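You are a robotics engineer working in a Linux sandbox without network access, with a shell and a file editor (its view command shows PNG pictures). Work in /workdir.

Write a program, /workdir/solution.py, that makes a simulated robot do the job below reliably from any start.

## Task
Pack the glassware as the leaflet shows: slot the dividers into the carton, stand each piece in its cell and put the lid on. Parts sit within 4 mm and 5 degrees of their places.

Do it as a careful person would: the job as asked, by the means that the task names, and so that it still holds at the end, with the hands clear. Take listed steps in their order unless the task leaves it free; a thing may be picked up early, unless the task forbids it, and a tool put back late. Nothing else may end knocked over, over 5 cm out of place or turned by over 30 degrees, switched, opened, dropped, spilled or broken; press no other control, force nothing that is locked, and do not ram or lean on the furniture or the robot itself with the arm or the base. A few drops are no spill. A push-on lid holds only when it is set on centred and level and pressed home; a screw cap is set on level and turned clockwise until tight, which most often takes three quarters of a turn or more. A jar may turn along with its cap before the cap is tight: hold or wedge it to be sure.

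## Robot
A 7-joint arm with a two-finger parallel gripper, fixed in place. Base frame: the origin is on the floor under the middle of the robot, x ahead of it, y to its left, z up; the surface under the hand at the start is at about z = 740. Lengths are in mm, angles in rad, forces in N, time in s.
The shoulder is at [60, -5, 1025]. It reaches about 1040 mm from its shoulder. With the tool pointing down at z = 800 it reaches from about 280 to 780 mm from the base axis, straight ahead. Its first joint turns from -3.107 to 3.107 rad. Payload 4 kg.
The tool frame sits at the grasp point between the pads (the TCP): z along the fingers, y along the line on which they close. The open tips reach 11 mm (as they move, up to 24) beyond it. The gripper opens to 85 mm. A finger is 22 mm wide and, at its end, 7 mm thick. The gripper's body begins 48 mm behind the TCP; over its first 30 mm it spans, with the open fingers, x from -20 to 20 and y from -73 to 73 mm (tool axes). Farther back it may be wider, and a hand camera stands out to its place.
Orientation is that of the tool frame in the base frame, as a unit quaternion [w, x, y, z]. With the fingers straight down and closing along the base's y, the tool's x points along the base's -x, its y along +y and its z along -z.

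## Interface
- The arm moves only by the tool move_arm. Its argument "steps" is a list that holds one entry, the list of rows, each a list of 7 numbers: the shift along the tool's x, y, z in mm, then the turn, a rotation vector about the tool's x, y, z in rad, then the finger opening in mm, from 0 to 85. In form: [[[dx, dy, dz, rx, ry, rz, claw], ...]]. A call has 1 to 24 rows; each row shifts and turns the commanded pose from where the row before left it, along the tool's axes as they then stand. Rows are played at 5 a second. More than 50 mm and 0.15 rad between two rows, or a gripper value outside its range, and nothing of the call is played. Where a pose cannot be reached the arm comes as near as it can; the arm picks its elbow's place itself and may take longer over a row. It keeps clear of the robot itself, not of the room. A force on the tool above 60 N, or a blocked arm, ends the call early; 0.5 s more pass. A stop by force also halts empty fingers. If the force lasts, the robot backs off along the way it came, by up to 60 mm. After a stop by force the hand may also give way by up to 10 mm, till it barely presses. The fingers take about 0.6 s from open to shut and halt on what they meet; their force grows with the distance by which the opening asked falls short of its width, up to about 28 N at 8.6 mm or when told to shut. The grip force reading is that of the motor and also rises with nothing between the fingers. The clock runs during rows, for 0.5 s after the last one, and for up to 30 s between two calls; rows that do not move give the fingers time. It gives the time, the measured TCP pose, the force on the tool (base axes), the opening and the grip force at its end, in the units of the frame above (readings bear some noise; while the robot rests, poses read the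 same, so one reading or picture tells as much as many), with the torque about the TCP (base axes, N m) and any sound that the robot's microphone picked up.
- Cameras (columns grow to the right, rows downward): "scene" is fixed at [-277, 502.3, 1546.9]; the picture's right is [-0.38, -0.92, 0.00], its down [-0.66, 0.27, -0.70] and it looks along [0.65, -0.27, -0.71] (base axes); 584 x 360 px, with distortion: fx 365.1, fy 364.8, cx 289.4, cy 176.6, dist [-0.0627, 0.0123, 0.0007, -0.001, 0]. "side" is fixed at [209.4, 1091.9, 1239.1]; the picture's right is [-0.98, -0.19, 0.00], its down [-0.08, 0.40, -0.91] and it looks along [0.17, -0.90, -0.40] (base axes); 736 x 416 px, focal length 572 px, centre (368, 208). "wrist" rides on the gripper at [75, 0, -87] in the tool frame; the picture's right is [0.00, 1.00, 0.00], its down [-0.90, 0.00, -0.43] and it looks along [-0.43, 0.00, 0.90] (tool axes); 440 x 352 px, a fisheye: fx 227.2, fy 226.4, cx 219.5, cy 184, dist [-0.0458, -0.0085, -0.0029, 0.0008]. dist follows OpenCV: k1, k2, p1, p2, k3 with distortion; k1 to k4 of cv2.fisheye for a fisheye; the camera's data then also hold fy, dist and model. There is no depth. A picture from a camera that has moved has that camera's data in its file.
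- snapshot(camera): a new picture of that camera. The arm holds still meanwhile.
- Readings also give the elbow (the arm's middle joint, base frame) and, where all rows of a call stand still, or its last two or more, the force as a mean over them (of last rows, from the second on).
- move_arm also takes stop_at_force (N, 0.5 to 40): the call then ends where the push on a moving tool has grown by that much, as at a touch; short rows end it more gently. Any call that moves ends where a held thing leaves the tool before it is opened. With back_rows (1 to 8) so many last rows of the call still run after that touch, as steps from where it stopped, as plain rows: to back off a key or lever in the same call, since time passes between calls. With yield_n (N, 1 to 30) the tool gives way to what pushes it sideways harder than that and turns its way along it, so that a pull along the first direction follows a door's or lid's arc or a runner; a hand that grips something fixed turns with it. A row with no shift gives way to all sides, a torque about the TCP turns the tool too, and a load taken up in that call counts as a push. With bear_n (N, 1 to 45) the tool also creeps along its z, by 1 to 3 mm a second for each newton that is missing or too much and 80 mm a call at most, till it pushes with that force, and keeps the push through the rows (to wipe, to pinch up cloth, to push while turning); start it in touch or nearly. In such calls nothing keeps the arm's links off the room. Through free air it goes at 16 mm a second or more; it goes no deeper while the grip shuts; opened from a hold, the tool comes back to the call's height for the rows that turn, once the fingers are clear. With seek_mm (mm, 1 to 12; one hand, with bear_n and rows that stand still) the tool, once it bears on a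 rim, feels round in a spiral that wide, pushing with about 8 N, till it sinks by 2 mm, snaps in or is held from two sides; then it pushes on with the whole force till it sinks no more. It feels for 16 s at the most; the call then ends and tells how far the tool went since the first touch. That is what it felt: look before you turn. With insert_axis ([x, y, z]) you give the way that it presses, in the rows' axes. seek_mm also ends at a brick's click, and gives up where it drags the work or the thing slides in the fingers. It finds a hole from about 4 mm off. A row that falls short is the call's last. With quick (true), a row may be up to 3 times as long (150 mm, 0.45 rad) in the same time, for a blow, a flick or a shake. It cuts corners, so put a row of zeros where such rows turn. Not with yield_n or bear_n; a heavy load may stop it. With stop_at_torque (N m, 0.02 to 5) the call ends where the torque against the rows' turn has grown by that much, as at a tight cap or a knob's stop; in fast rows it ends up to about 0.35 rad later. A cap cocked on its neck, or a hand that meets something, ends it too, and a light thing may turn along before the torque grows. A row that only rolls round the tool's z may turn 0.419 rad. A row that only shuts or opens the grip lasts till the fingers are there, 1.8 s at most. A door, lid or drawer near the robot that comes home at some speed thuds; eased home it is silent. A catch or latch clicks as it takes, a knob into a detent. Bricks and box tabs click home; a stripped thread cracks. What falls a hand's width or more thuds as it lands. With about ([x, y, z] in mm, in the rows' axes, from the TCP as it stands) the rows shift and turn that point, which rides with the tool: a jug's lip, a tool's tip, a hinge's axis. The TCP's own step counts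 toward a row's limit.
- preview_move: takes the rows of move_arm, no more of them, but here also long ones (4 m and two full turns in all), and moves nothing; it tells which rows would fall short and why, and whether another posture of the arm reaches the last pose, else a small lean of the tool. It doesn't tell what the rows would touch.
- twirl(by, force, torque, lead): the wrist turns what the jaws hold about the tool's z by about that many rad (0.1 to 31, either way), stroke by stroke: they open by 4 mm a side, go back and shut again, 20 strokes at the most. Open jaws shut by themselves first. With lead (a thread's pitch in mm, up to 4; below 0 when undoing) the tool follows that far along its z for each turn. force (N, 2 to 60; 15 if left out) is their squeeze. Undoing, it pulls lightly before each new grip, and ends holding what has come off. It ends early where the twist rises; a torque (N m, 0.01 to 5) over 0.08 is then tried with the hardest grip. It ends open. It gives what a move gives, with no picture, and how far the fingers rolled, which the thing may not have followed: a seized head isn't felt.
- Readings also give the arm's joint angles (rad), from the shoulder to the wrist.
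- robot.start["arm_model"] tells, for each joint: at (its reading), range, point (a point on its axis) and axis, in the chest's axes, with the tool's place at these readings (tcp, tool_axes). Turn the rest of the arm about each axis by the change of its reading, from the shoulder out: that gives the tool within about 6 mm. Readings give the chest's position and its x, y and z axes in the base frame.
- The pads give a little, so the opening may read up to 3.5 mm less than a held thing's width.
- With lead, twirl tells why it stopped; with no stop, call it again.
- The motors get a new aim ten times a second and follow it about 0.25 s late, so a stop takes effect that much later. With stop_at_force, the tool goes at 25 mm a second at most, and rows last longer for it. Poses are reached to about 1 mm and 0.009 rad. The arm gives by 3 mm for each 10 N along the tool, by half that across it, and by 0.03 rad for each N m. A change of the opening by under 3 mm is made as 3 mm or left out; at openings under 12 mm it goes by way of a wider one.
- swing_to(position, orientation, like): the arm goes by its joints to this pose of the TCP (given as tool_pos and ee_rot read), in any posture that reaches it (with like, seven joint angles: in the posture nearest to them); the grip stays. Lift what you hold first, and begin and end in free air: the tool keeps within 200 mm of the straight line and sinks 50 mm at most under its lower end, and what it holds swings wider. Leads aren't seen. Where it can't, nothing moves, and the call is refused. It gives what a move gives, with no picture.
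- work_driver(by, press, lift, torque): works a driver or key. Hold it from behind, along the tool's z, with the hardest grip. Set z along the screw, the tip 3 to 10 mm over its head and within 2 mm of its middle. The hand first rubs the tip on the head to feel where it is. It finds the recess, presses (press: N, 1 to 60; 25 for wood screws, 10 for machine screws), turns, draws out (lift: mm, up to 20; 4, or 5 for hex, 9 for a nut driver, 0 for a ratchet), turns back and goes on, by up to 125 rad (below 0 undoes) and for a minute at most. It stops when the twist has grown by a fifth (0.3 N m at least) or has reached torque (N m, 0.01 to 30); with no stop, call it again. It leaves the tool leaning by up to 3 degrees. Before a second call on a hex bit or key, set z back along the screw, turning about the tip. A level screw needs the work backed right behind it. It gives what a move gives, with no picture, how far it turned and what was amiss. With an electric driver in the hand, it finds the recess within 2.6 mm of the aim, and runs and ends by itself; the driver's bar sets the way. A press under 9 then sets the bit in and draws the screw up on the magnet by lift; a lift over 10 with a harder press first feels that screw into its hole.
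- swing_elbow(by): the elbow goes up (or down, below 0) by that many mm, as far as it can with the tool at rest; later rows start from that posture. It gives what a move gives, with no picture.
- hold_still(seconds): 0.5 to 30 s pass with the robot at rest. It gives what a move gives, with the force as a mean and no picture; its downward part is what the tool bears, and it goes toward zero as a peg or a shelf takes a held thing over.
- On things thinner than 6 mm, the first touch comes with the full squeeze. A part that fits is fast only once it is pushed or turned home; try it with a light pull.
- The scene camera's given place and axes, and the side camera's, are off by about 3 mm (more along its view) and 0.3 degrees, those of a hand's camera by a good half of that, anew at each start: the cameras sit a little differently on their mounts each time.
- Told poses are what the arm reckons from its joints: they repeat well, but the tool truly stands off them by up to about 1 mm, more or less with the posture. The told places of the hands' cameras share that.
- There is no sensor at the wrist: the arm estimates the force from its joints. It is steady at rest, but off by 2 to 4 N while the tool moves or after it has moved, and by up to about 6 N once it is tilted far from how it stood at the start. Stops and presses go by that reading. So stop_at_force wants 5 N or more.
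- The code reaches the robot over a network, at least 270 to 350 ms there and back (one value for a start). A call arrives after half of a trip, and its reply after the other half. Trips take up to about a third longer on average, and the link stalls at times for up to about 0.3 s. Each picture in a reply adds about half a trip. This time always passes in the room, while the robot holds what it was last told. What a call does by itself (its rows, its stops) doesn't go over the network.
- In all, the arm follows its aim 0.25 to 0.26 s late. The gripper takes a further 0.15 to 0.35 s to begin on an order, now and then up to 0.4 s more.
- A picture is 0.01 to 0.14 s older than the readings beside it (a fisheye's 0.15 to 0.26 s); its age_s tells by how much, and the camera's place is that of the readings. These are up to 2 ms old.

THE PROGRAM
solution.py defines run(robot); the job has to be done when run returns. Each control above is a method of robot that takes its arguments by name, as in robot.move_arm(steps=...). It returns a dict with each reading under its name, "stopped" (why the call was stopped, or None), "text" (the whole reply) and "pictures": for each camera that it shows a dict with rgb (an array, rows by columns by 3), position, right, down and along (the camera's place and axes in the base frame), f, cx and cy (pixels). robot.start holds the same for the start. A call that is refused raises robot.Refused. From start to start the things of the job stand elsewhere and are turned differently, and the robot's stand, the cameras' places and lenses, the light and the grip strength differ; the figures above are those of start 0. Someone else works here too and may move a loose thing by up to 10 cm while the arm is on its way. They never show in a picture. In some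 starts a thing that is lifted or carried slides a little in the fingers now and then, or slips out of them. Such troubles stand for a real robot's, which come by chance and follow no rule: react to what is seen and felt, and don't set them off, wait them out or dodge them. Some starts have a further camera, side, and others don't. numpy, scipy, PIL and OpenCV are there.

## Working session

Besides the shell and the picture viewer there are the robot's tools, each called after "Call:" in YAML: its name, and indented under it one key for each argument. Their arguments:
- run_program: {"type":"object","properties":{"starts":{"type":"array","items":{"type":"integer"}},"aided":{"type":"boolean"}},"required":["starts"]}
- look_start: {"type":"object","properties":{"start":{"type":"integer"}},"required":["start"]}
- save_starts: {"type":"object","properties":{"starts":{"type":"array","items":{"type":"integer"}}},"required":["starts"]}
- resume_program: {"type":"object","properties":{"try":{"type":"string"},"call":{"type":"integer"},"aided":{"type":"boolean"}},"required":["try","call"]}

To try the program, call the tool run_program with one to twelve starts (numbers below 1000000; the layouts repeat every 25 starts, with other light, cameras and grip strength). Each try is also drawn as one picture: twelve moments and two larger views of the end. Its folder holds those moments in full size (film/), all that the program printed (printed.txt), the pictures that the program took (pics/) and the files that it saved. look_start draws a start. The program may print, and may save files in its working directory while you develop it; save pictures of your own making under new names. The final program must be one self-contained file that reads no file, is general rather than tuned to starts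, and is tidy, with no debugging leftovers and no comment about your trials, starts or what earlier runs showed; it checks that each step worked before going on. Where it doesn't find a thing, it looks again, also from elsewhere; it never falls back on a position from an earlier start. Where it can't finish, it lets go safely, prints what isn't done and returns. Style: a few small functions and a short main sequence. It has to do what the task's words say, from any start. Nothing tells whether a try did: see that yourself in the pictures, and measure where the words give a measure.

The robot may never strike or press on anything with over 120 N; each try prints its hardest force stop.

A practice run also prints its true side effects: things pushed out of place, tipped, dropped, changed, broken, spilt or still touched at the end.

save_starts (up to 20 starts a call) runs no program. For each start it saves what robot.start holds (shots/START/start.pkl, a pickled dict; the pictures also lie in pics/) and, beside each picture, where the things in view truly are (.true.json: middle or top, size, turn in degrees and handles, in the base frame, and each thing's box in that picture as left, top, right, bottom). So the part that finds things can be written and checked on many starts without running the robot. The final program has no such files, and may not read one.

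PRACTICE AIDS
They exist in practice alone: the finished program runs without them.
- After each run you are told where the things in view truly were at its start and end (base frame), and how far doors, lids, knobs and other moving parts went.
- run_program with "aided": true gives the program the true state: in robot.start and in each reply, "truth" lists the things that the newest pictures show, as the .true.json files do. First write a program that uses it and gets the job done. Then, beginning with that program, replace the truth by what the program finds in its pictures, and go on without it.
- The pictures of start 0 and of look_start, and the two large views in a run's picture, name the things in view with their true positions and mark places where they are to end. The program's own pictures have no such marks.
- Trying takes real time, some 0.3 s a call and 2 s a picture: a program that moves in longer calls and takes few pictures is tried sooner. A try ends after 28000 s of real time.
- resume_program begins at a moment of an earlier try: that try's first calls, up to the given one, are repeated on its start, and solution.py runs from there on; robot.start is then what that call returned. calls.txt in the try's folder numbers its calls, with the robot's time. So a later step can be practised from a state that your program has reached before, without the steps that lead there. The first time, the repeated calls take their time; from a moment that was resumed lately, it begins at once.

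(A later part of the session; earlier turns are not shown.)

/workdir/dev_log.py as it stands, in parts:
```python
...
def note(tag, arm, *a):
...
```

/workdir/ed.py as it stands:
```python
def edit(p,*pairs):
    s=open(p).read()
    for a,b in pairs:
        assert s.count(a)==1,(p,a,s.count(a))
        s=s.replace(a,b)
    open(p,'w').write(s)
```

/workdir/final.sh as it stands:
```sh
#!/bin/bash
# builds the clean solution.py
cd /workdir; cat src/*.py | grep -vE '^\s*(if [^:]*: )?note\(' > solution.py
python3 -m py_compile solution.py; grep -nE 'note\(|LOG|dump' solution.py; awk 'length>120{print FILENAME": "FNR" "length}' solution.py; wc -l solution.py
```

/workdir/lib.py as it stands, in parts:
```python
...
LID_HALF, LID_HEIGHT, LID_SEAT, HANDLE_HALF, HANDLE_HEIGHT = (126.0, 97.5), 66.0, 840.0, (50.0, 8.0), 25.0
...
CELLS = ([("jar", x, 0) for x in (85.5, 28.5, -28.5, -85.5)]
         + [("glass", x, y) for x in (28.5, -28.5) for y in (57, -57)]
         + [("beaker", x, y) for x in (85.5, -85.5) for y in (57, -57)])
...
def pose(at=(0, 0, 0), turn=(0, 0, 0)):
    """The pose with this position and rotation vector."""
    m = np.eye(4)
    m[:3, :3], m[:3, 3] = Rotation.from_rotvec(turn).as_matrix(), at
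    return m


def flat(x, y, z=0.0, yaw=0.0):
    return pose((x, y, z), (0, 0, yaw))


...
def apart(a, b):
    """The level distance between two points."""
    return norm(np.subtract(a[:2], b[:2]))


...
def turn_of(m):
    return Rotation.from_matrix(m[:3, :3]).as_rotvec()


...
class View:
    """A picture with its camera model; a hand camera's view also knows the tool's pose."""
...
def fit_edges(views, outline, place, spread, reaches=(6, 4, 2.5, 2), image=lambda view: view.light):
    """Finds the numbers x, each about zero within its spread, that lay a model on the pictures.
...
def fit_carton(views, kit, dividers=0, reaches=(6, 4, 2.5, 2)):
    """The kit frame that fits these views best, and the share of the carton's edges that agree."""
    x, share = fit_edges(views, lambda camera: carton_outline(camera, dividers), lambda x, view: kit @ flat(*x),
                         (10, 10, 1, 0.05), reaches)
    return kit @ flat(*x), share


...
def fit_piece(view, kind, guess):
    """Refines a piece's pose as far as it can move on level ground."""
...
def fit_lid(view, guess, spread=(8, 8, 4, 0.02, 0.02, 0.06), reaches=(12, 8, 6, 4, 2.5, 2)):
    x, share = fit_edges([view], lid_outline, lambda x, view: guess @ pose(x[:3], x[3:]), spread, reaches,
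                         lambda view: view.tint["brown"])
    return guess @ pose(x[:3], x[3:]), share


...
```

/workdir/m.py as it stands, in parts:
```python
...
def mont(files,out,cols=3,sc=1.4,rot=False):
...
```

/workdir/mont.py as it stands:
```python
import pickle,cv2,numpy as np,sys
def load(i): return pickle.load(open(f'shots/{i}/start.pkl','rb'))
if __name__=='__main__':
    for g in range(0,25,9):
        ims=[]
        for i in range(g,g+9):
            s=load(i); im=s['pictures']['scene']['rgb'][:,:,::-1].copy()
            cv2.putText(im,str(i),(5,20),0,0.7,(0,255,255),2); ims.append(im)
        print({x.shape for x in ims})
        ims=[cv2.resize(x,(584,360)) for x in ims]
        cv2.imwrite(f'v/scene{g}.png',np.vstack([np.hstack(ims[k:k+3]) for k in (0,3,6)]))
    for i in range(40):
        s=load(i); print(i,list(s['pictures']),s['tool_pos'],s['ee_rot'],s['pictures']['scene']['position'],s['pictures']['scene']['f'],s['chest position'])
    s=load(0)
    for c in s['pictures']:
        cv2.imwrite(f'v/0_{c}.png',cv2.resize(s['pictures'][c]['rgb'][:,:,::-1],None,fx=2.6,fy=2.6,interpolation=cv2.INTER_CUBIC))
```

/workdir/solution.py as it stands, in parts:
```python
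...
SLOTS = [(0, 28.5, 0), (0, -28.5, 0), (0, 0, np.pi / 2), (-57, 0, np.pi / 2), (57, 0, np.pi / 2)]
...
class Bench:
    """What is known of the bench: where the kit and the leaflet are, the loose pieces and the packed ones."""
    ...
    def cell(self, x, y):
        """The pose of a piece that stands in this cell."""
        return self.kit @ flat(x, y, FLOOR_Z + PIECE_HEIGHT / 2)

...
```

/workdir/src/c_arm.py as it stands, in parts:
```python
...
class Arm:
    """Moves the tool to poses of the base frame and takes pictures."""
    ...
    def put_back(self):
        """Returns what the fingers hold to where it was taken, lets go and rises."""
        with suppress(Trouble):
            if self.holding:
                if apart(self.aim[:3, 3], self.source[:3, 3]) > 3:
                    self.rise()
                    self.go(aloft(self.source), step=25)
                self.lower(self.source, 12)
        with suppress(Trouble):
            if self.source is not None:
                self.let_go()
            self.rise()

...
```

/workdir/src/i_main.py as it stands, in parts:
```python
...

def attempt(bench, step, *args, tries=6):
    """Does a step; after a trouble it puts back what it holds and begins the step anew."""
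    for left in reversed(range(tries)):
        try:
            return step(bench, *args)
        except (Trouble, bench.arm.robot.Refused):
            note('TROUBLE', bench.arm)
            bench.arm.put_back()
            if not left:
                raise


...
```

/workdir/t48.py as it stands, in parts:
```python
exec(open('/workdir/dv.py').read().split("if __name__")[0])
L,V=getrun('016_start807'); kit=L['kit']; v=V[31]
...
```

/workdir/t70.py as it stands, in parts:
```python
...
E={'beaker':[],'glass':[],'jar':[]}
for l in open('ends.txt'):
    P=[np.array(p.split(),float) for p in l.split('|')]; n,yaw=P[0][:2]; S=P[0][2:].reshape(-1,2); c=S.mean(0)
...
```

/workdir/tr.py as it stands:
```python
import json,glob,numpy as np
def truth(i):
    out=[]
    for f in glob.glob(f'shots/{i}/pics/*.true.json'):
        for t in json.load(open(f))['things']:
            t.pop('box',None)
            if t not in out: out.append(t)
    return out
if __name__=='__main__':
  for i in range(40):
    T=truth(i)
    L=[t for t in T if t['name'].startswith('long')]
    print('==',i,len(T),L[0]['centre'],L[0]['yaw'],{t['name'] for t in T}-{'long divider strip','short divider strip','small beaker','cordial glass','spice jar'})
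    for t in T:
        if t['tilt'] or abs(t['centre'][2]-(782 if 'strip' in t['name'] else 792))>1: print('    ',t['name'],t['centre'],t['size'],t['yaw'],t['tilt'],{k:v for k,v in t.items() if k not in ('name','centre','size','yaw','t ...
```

View /workdir/v/a.png

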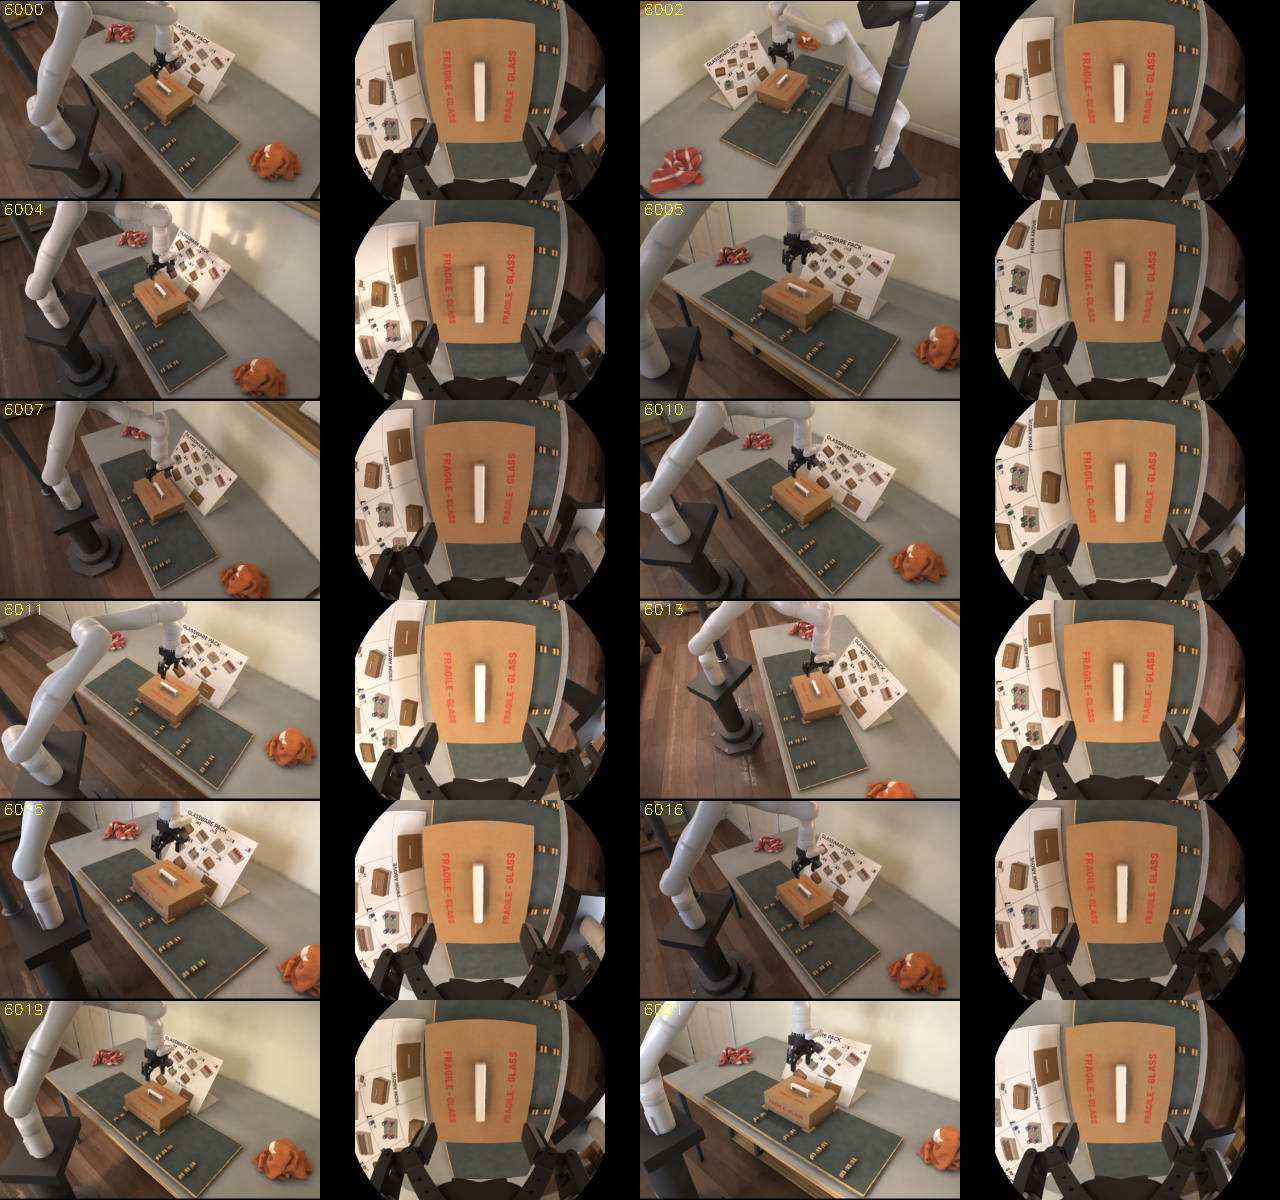

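```bash
cd /workdir && cat runs/023_*/calls.txt | cut -d' ' -f4- | sort | uniq -c | sort -rn | head; cat runs/023_start6010/pics/441_wrist.json | head -c 900; echo; for d in runs/023_*; do cmp $d/solution.py solution.py; echo -n "$(ls $d/pics/*wrist.png | wc -l) "; done; echo; cat dv.py | head -30; cat m.py
```

```text
   3338 move_arm
   1137 snapshot
    734 swing_to
{"position": [681.6, 196.5, 1057.5], "right": [-0.7058, -0.7084, -0.0013], "down": [-0.6393, 0.6362, 0.432], "along": [-0.3052, 0.3058, -0.9019], "f": 227.2, "cx": 219.5, "cy": 184.0, "fy": 226.4, "dist": [-0.0458, -0.0085, -0.0029, 0.0008], "model": "fisheye", "age_s": 0.216}
91 100 93 88 103 90 114 97 94 98 93 88 
exec(open('/workdir/lib.py').read())
import pickle,glob,json,m,sys,time
from mont import load
from tr import truth
np.set_printoptions(suppress=True,linewidth=200,precision=3)
def getrun(name,fixed=True):
    d=glob.glob(f'/workdir/runs/{name}*')[0] if '_' not in name else '/workdir/runs/'+name
    L=pickle.load(open(d+'/log.pkl','rb')); F=sorted(glob.glob(d+'/pics/*_wrist.png'),key=lambda f:int(f.split('/')[-1].split('_')[0]))[1:]
    F=F if L.get('head') else F[len(F)-len(L['views']):]
    V=[]
    for n,(f,e) in enumerate(zip(F,L['views'])):
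        j=json.load(open(f[:-3]+'json')); j=j.get('camera',j) if isinstance(j.get('camera'),dict) else j
        p={k:(np.array(v) if isinstance(v,list) else v) for k,v in j.items()}; p['rgb']=cv2.imread(f)[:,:,::-1].copy()
        if 'fix' in e:
            P=View(p).pose@L['views'][-1]['fix']; T=e.get('tool',e['aim']); v=View(p,T,inv(T)@P,e['opening'])
        else: v=View(p,e['tool'],L['views'][-1]['mount'] if fixed else e['mount'],e['opening'])
        pass; v.tag=e['tag']; v.n=n; v.e=e; V.append(v)
    L['start']=int(d.split('start')[-1])
    return L,V
def bgr(v,s=1):
    im=cv2.resize(v.cam['rgb'][:,:,::-1].copy(),None,fx=s,fy=s,interpolation=cv2.INTER_CUBIC); cv2.putText(im,f'{v.n} {v.tag}',(3,16),0,0.5,(0,255,255),1); return im
def dots(im,v,P,s=1,c=(0,255,255)):
    for p in v.project(np.asarray(P).reshape(-1,3)): cv2.circle(im,tuple(int(round(x*16)) for x in (p+.5)*s-.5),12,c,-1,cv2.LINE_AA,4)
    return im
def fakearm(i):
    class R: start=load(i%25)
    return Arm(R)
if __name__=='__main__':
    L,V=getrun(sys.argv[1]); m.mont([bgr(V[i]) for i in eval(sys.argv[2]) if i<len(V)],'v/a.png',int(sys.argv[3]),float(sys.argv[4]))
import sys,cv2,numpy as np
def mont(files,out,cols=3,sc=1.4,rot=False):
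    ims=[]
    for f in files:
        im=cv2.imread(f) if isinstance(f,str) else f
        if rot: im=im[::-1,::-1].copy()
        im=cv2.resize(im,None,fx=sc,fy=sc,interpolation=cv2.INTER_CUBIC)
        if isinstance(f,str): cv2.putText(im,f.split('/')[-1][:-4],(3,16),0,0.55,(0,255,255),1)
        ims.append(im)
    h=max(i.shape[0] for i in ims);w=max(i.shape[1] for i in ims)
    ims=[cv2.copyMakeBorder(i,0,h-i.shape[0],0,w-i.shape[1],0) for i in ims]
    while len(ims)%cols: ims.append(ims[0]*0)
    cv2.imwrite(out,np.vstack([np.hstack(ims[k:k+cols]) for k in range(0,len(ims),cols)]))
if __name__=='__main__':
    mont(sys.argv[4:],sys.argv[1],int(sys.argv[2]),float(sys.argv[3]))
```

```bash
cd /workdir && cat > t71.py <<'E'
exec(open('/workdir/dv.py').read().split("\nif __name__")[0])
def view(f):
    j=json.load(open(f[:-3]+'json')); p={k:(np.array(v) if isinstance(v,list) else v) for k,v in j.items()}; p['rgb']=cv2.imread(f)[:,:,::-1].copy(); return View(p)
ims=[]
for l in open('ends.txt'):
    P=np.array(l.split('|')[0].split(),float); n=int(P[0]); 
    if not sys.argv[1]<=str(n)<=sys.argv[2]: continue
    K=flat(*P[2:].reshape(-1,2).mean(0),0,np.radians(P[1])); d=glob.glob(f'runs/*_start{n}')[-1]
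    F=sorted(glob.glob(d+'/pics/*_wrist.png'),key=lambda f:int(f.split('/')[-1].split('_')[0]))
    V=[view(f) for f in F[-10:]]
    C=[v for v in V if apart(v.pose[:3,3],K[:3,3])<90 and fit_carton([v],K,5)[1]>.4][-2:]
    K2=fit_carton(C,K,5)[0]; out=[]
    for kind,x,y in CELLS:
        c=K2@flat(x,y,796); ps=[p for v in C for p in [fit_piece(v,kind,c)] if p.share>.45]
        out.append(apart(np.mean([p.at for p in ps],0),c[:3,3]) if ps else np.nan)
    seat=K2@flat(0,0,LID_SEAT); lid,s=fit_lid(V[-1],seat,reaches=(6,4,2.5,2)); e=inv(seat)@lid
    # slips: a grip that is followed by no placing shows as more pictures; print the count only
    print(n,len(C),'jars',np.round(out[:4],1),'all max',np.round(np.max(out),1),'lid',round(s,2),e[:3,3].round(1),np.degrees(norm(turn_of(e))).round(1))
    im=C[-1].cam['rgb'][20:300,70:370,::-1].copy(); cv2.putText(im,str(n),(3,14),0,.5,(0,255,255),1); ims.append(im)
m.mont(ims,'v/a.png',4,1)
E
python3 t71.py 6000 6999
```

```text
6000 2 jars [0.6 1.  1.2 1.4] all max 2.7 lid 0.95 [4.4 0.8 0.9] 0.4
6002 2 jars [2.  1.5 3.  1.1] all max 3.0 lid 0.95 [-0.7  1.4  0.9] 0.4
6004 2 jars [1.8 0.4 1.  1.4] all max 2.5 lid 0.91 [-1.5  1.2 -1.9] 0.3
6005 2 jars [1.8 2.  1.3 0.3] all max 3.2 lid 0.96 [ 4.4  0.7 -0.3] 0.3
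6007 2 jars [0.9 2.  1.9 1.4] all max 2.0 lid 0.91 [-1.5  1.9  0.9] 0.4
6010 2 jars [2.6 2.5 1.8 2.7] all max 2.9 lid 0.96 [0.7 0.9 0.5] 0.3
6011 2 jars [2.  1.3 2.  1. ] all max 2.2 lid 0.93 [0.9 0.1 1. ] 0.2
6013 2 jars [3.  2.2 2.5 3.7] all max 3.7 lid 0.92 [ 2.7  4.3 -0.1] 0.1
6015 2 jars [2.3 2.  2.2 2.7] all max 2.8 lid 0.94 [-1.   4.3  0.7] 0.3
6016 2 jars [1.2 1.  1.2 0.3] all max 2.3 lid 0.92 [-0.2 -1.5  1.2] 0.3
6019 2 jars [0.5 0.9 1.2 1.3] all max 2.7 lid 0.94 [2.9 0.9 0.9] 0.4
6021 2 jars [0.6 0.6 1.  0.7] all max 2.1 lid 0.91 [-2.2 -1.2 -0.9] 0.4
```

View /workdir/v/a.png

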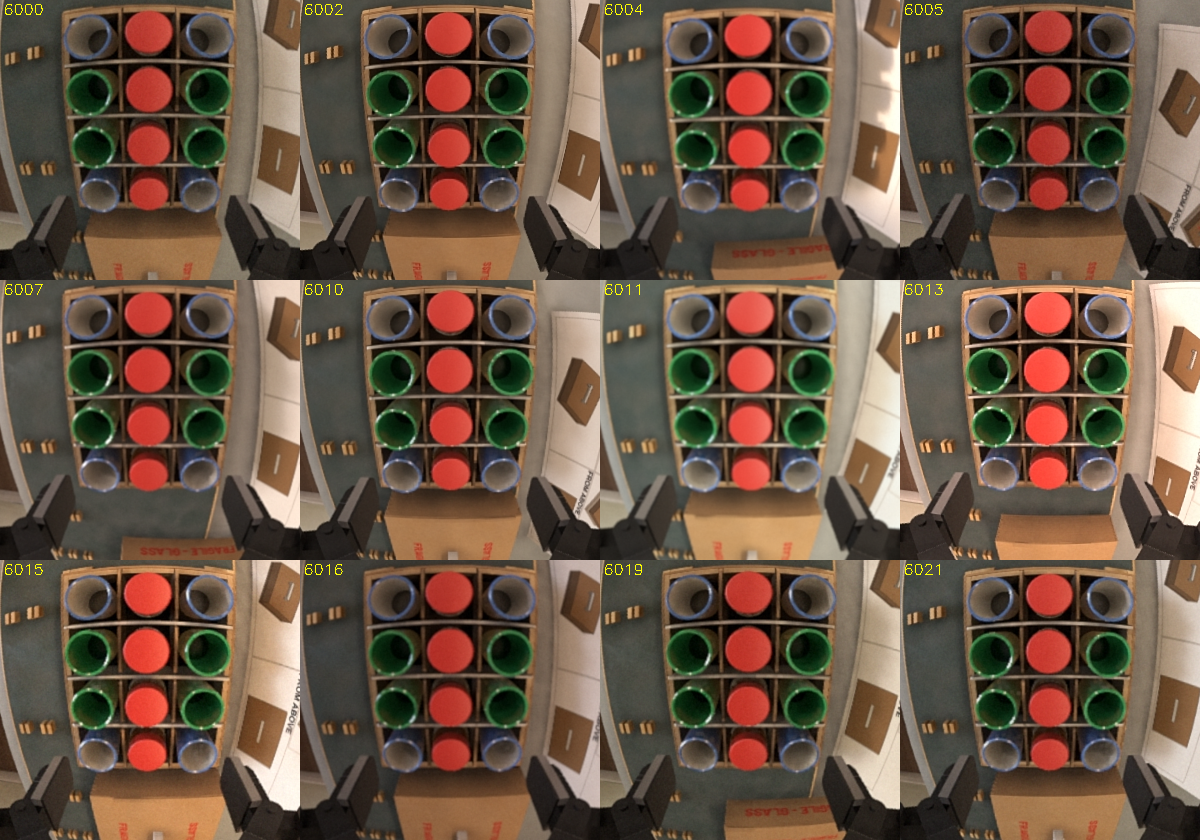

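```bash
cd /workdir && python3 - <<'E'
from ed import edit
edit('t71.py',
("""    V=[view(f) for f in F[-10:]]
""","""    V=[view(f) for f in F[-10:]]
    x,s0=fit_edges([view(f) for f in F[2:7]],carton_outline,lambda x,v:v.pose@inv(pose(x[4:7],x[7:]))@inv(v.pose)@K@flat(*x[:4]),(10,10,.5,.05,3,3,3,.005,.005,.005),(8,6,4,2.5,2,2))
    for v in V: v.pose=v.pose@pose(x[4:7],x[7:])
"""),
("print(n,len(C),","print(n,'cal',round(s0,2),x[4:7].round(1),"),
("    # slips: a grip that is followed by no placing shows as more pictures; print the count only\n",""))
E
python3 t71.py 6000 6999
```

```text
Traceback (most recent call last):
  File "/workdir/t71.py", line 19, in <module>
    print(n,'cal',round(s0,2),x[4:7].round(1),'jars',np.round(out[:4],1),'all max',np.round(np.max(out),1),'lid',round(s,2),e[:3,3].round(1),np.degrees(norm(turn_of(e))).round(1))
                              ~^^^^^
TypeError: 'float' object is not subscriptable
```

```bash
cd /workdir && sed -i 's/    x,s0=fit_edges/    xx,s0=fit_edges/; s/v.pose=v.pose@pose(x\[4:7\],x\[7:\])/v.pose=v.pose@pose(xx[4:7],xx[7:])/; s/round(s0,2),x\[4:7\]/round(s0,2),xx[4:7]/' t71.py && python3 t71.py 6000 6999
```

```text
6000 cal 0.93 [-0.6  0.8  1.9] jars [1.4 0.9 1.6 0.6] all max 1.6 lid 0.95 [ 1.2  0.3 -0.4] 0.5
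6002 cal 0.94 [-0.1  0.3  0.4] jars [1.8 1.1 2.3 1.3] all max 2.3 lid 0.95 [-1.4  0.4 -0.8] 0.2
6004 cal 0.88 [-0.1 -0.8 -3. ] jars [1.8 0.9 0.5 1. ] all max 1.8 lid 0.91 [-0.7  0.8  0.5] 0.4
6005 cal 0.96 [0.4 1.3 2.2] jars [1.2 0.6 1.6 1. ] all max 1.6 lid 0.96 [-0.7 -0.4 -0.8] 0.2
6007 cal 0.93 [ 1.8  0.7 -0.5] jars [0.9 1.7 1.5 0.4] all max 1.7 lid 0.91 [-1.9  0.4 -0.2] 0.1
6010 cal 0.95 [-1.7 -0.6  0.8] jars [2.1 1.3 1.4 1.8] all max 2.1 lid 0.96 [ 0.   1.  -0.1] 0.2
6011 cal 0.89 [-0.3  0.4  0.7] jars [1.8 1.3 2.  0.2] all max 2.0 lid 0.93 [-1.4  0.4 -0.1] 0.3
6013 cal 0.94 [ 2.2  1.4 -0.5] jars [1.1 0.6 0.7 1.1] all max 1.1 lid 0.92 [-0.5  0.  -0.3] 0.3
6015 cal 0.94 [ 2.3 -0.8  0.8] jars [1.2 0.3 0.7 0.9] all max 1.4 lid 0.94 [-1.3  0.4 -0.4] 0.1
6016 cal 0.93 [-1.1  0.3  0.5] jars [0.6 0.6 0.9 1.3] all max 1.7 lid 0.92 [-1.6 -1.5 -0.2] 0.2
6019 cal 0.94 [0.9 0.5 1.5] jars [1.5 1.8 1.6 0.5] all max 1.8 lid 0.94 [ 0.1 -0.4 -0.6] 0.3
6021 cal 0.92 [-0.1  0.4 -2.4] jars [0.4 0.7 1.  0.7] all max 2.1 lid 0.91 [-1.7 -0.9 -0.2] 0.3
```

```bash
cd /workdir && cp solution.py good_023.py && python3 - <<'E'
from ed import edit
s=open('src/i_main.py').read()
i=s.index('def attempt(')
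s=s[:i]+'''def attempt(bench, name, step, *args, tries=6):
    """Does a step and tells whether it worked; after a trouble it puts back what it holds and begins anew."""
    for _ in range(tries):
        try:
            step(bench, *args)
            return True
        except (Trouble, bench.arm.robot.Refused) as trouble:
            print(f"Trouble with {name}: {trouble}.")
            bench.arm.put_back()
    return False


def run(robot):
    bench = Bench(Arm(robot))
    steps = [("finding the carton", locate_kit),
             *((f"divider {k + 1}", place_divider, k) for k in range(len(SLOTS))),
             ("finding the pieces", survey),
             *((f"{cell[0]} {k % 4 + 1}", pack_piece, *cell) for k, cell in enumerate(CELLS)),
             ("checking the cells", check_cells),
             ("the lid", put_lid)]
    for done, step in enumerate(steps):
        note('==', bench.arm, step[0], bench)
        if not attempt(bench, *step):
            print("Not done:", ", ".join(name for name, *_ in steps[done:]))
            return
    print("The glassware is packed and the lid is on.")
'''
open('src/i_main.py','w').write(s)
edit('src/c_arm.py',
("""        with suppress(Trouble):
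            if self.holding:""","""        with suppress(Trouble, self.robot.Refused):
            if self.holding:"""),
("""        with suppress(Trouble):
            if self.source is not None:""","""        with suppress(Trouble, self.robot.Refused):
            if self.source is not None:"""))
E
./final.sh; diff good_023.py solution.py
```

```text
1188 solution.py
448c448
<         with suppress(Trouble):
---
>         with suppress(Trouble, self.robot.Refused):
454c454
<         with suppress(Trouble):
---
>         with suppress(Trouble, self.robot.Refused):
1164,1166c1164,1166
< def attempt(bench, step, *args, tries=6):
<     """Does a step; after a trouble it puts back what it holds and begins the step anew."""
<     for left in reversed(range(tries)):
---
> def attempt(bench, name, step, *args, tries=6):
>     """Does a step and tells whether it worked; after a trouble it puts back what it holds and begins anew."""
>     for _ in range(tries):
1168,1169c1168,1171
<             return step(bench, *args)
<         except (Trouble, bench.arm.robot.Refused):
---
>             step(bench, *args)
>             return True
>         except (Trouble, bench.arm.robot.Refused) as trouble:
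>             print(f"Trouble with {name}: {trouble}.")
1171,1172c1173
<             if not left:
<                 raise
---
>     return False
1183,1187c1184,1186
<     for done, (_, step, *args) in enumerate(steps):
<         try:
<             attempt(bench, step, *args)
<         except (Trouble, robot.Refused) as trouble:
<             print(f"Stopped because {trouble}. Not done:", ", ".join(left[0] for left in steps[done:]))
---
>     for done, step in enumerate(steps):
>         if not attempt(bench, *step):
>             print("Not done:", ", ".join(name for name, *_ in steps[done:]))
```

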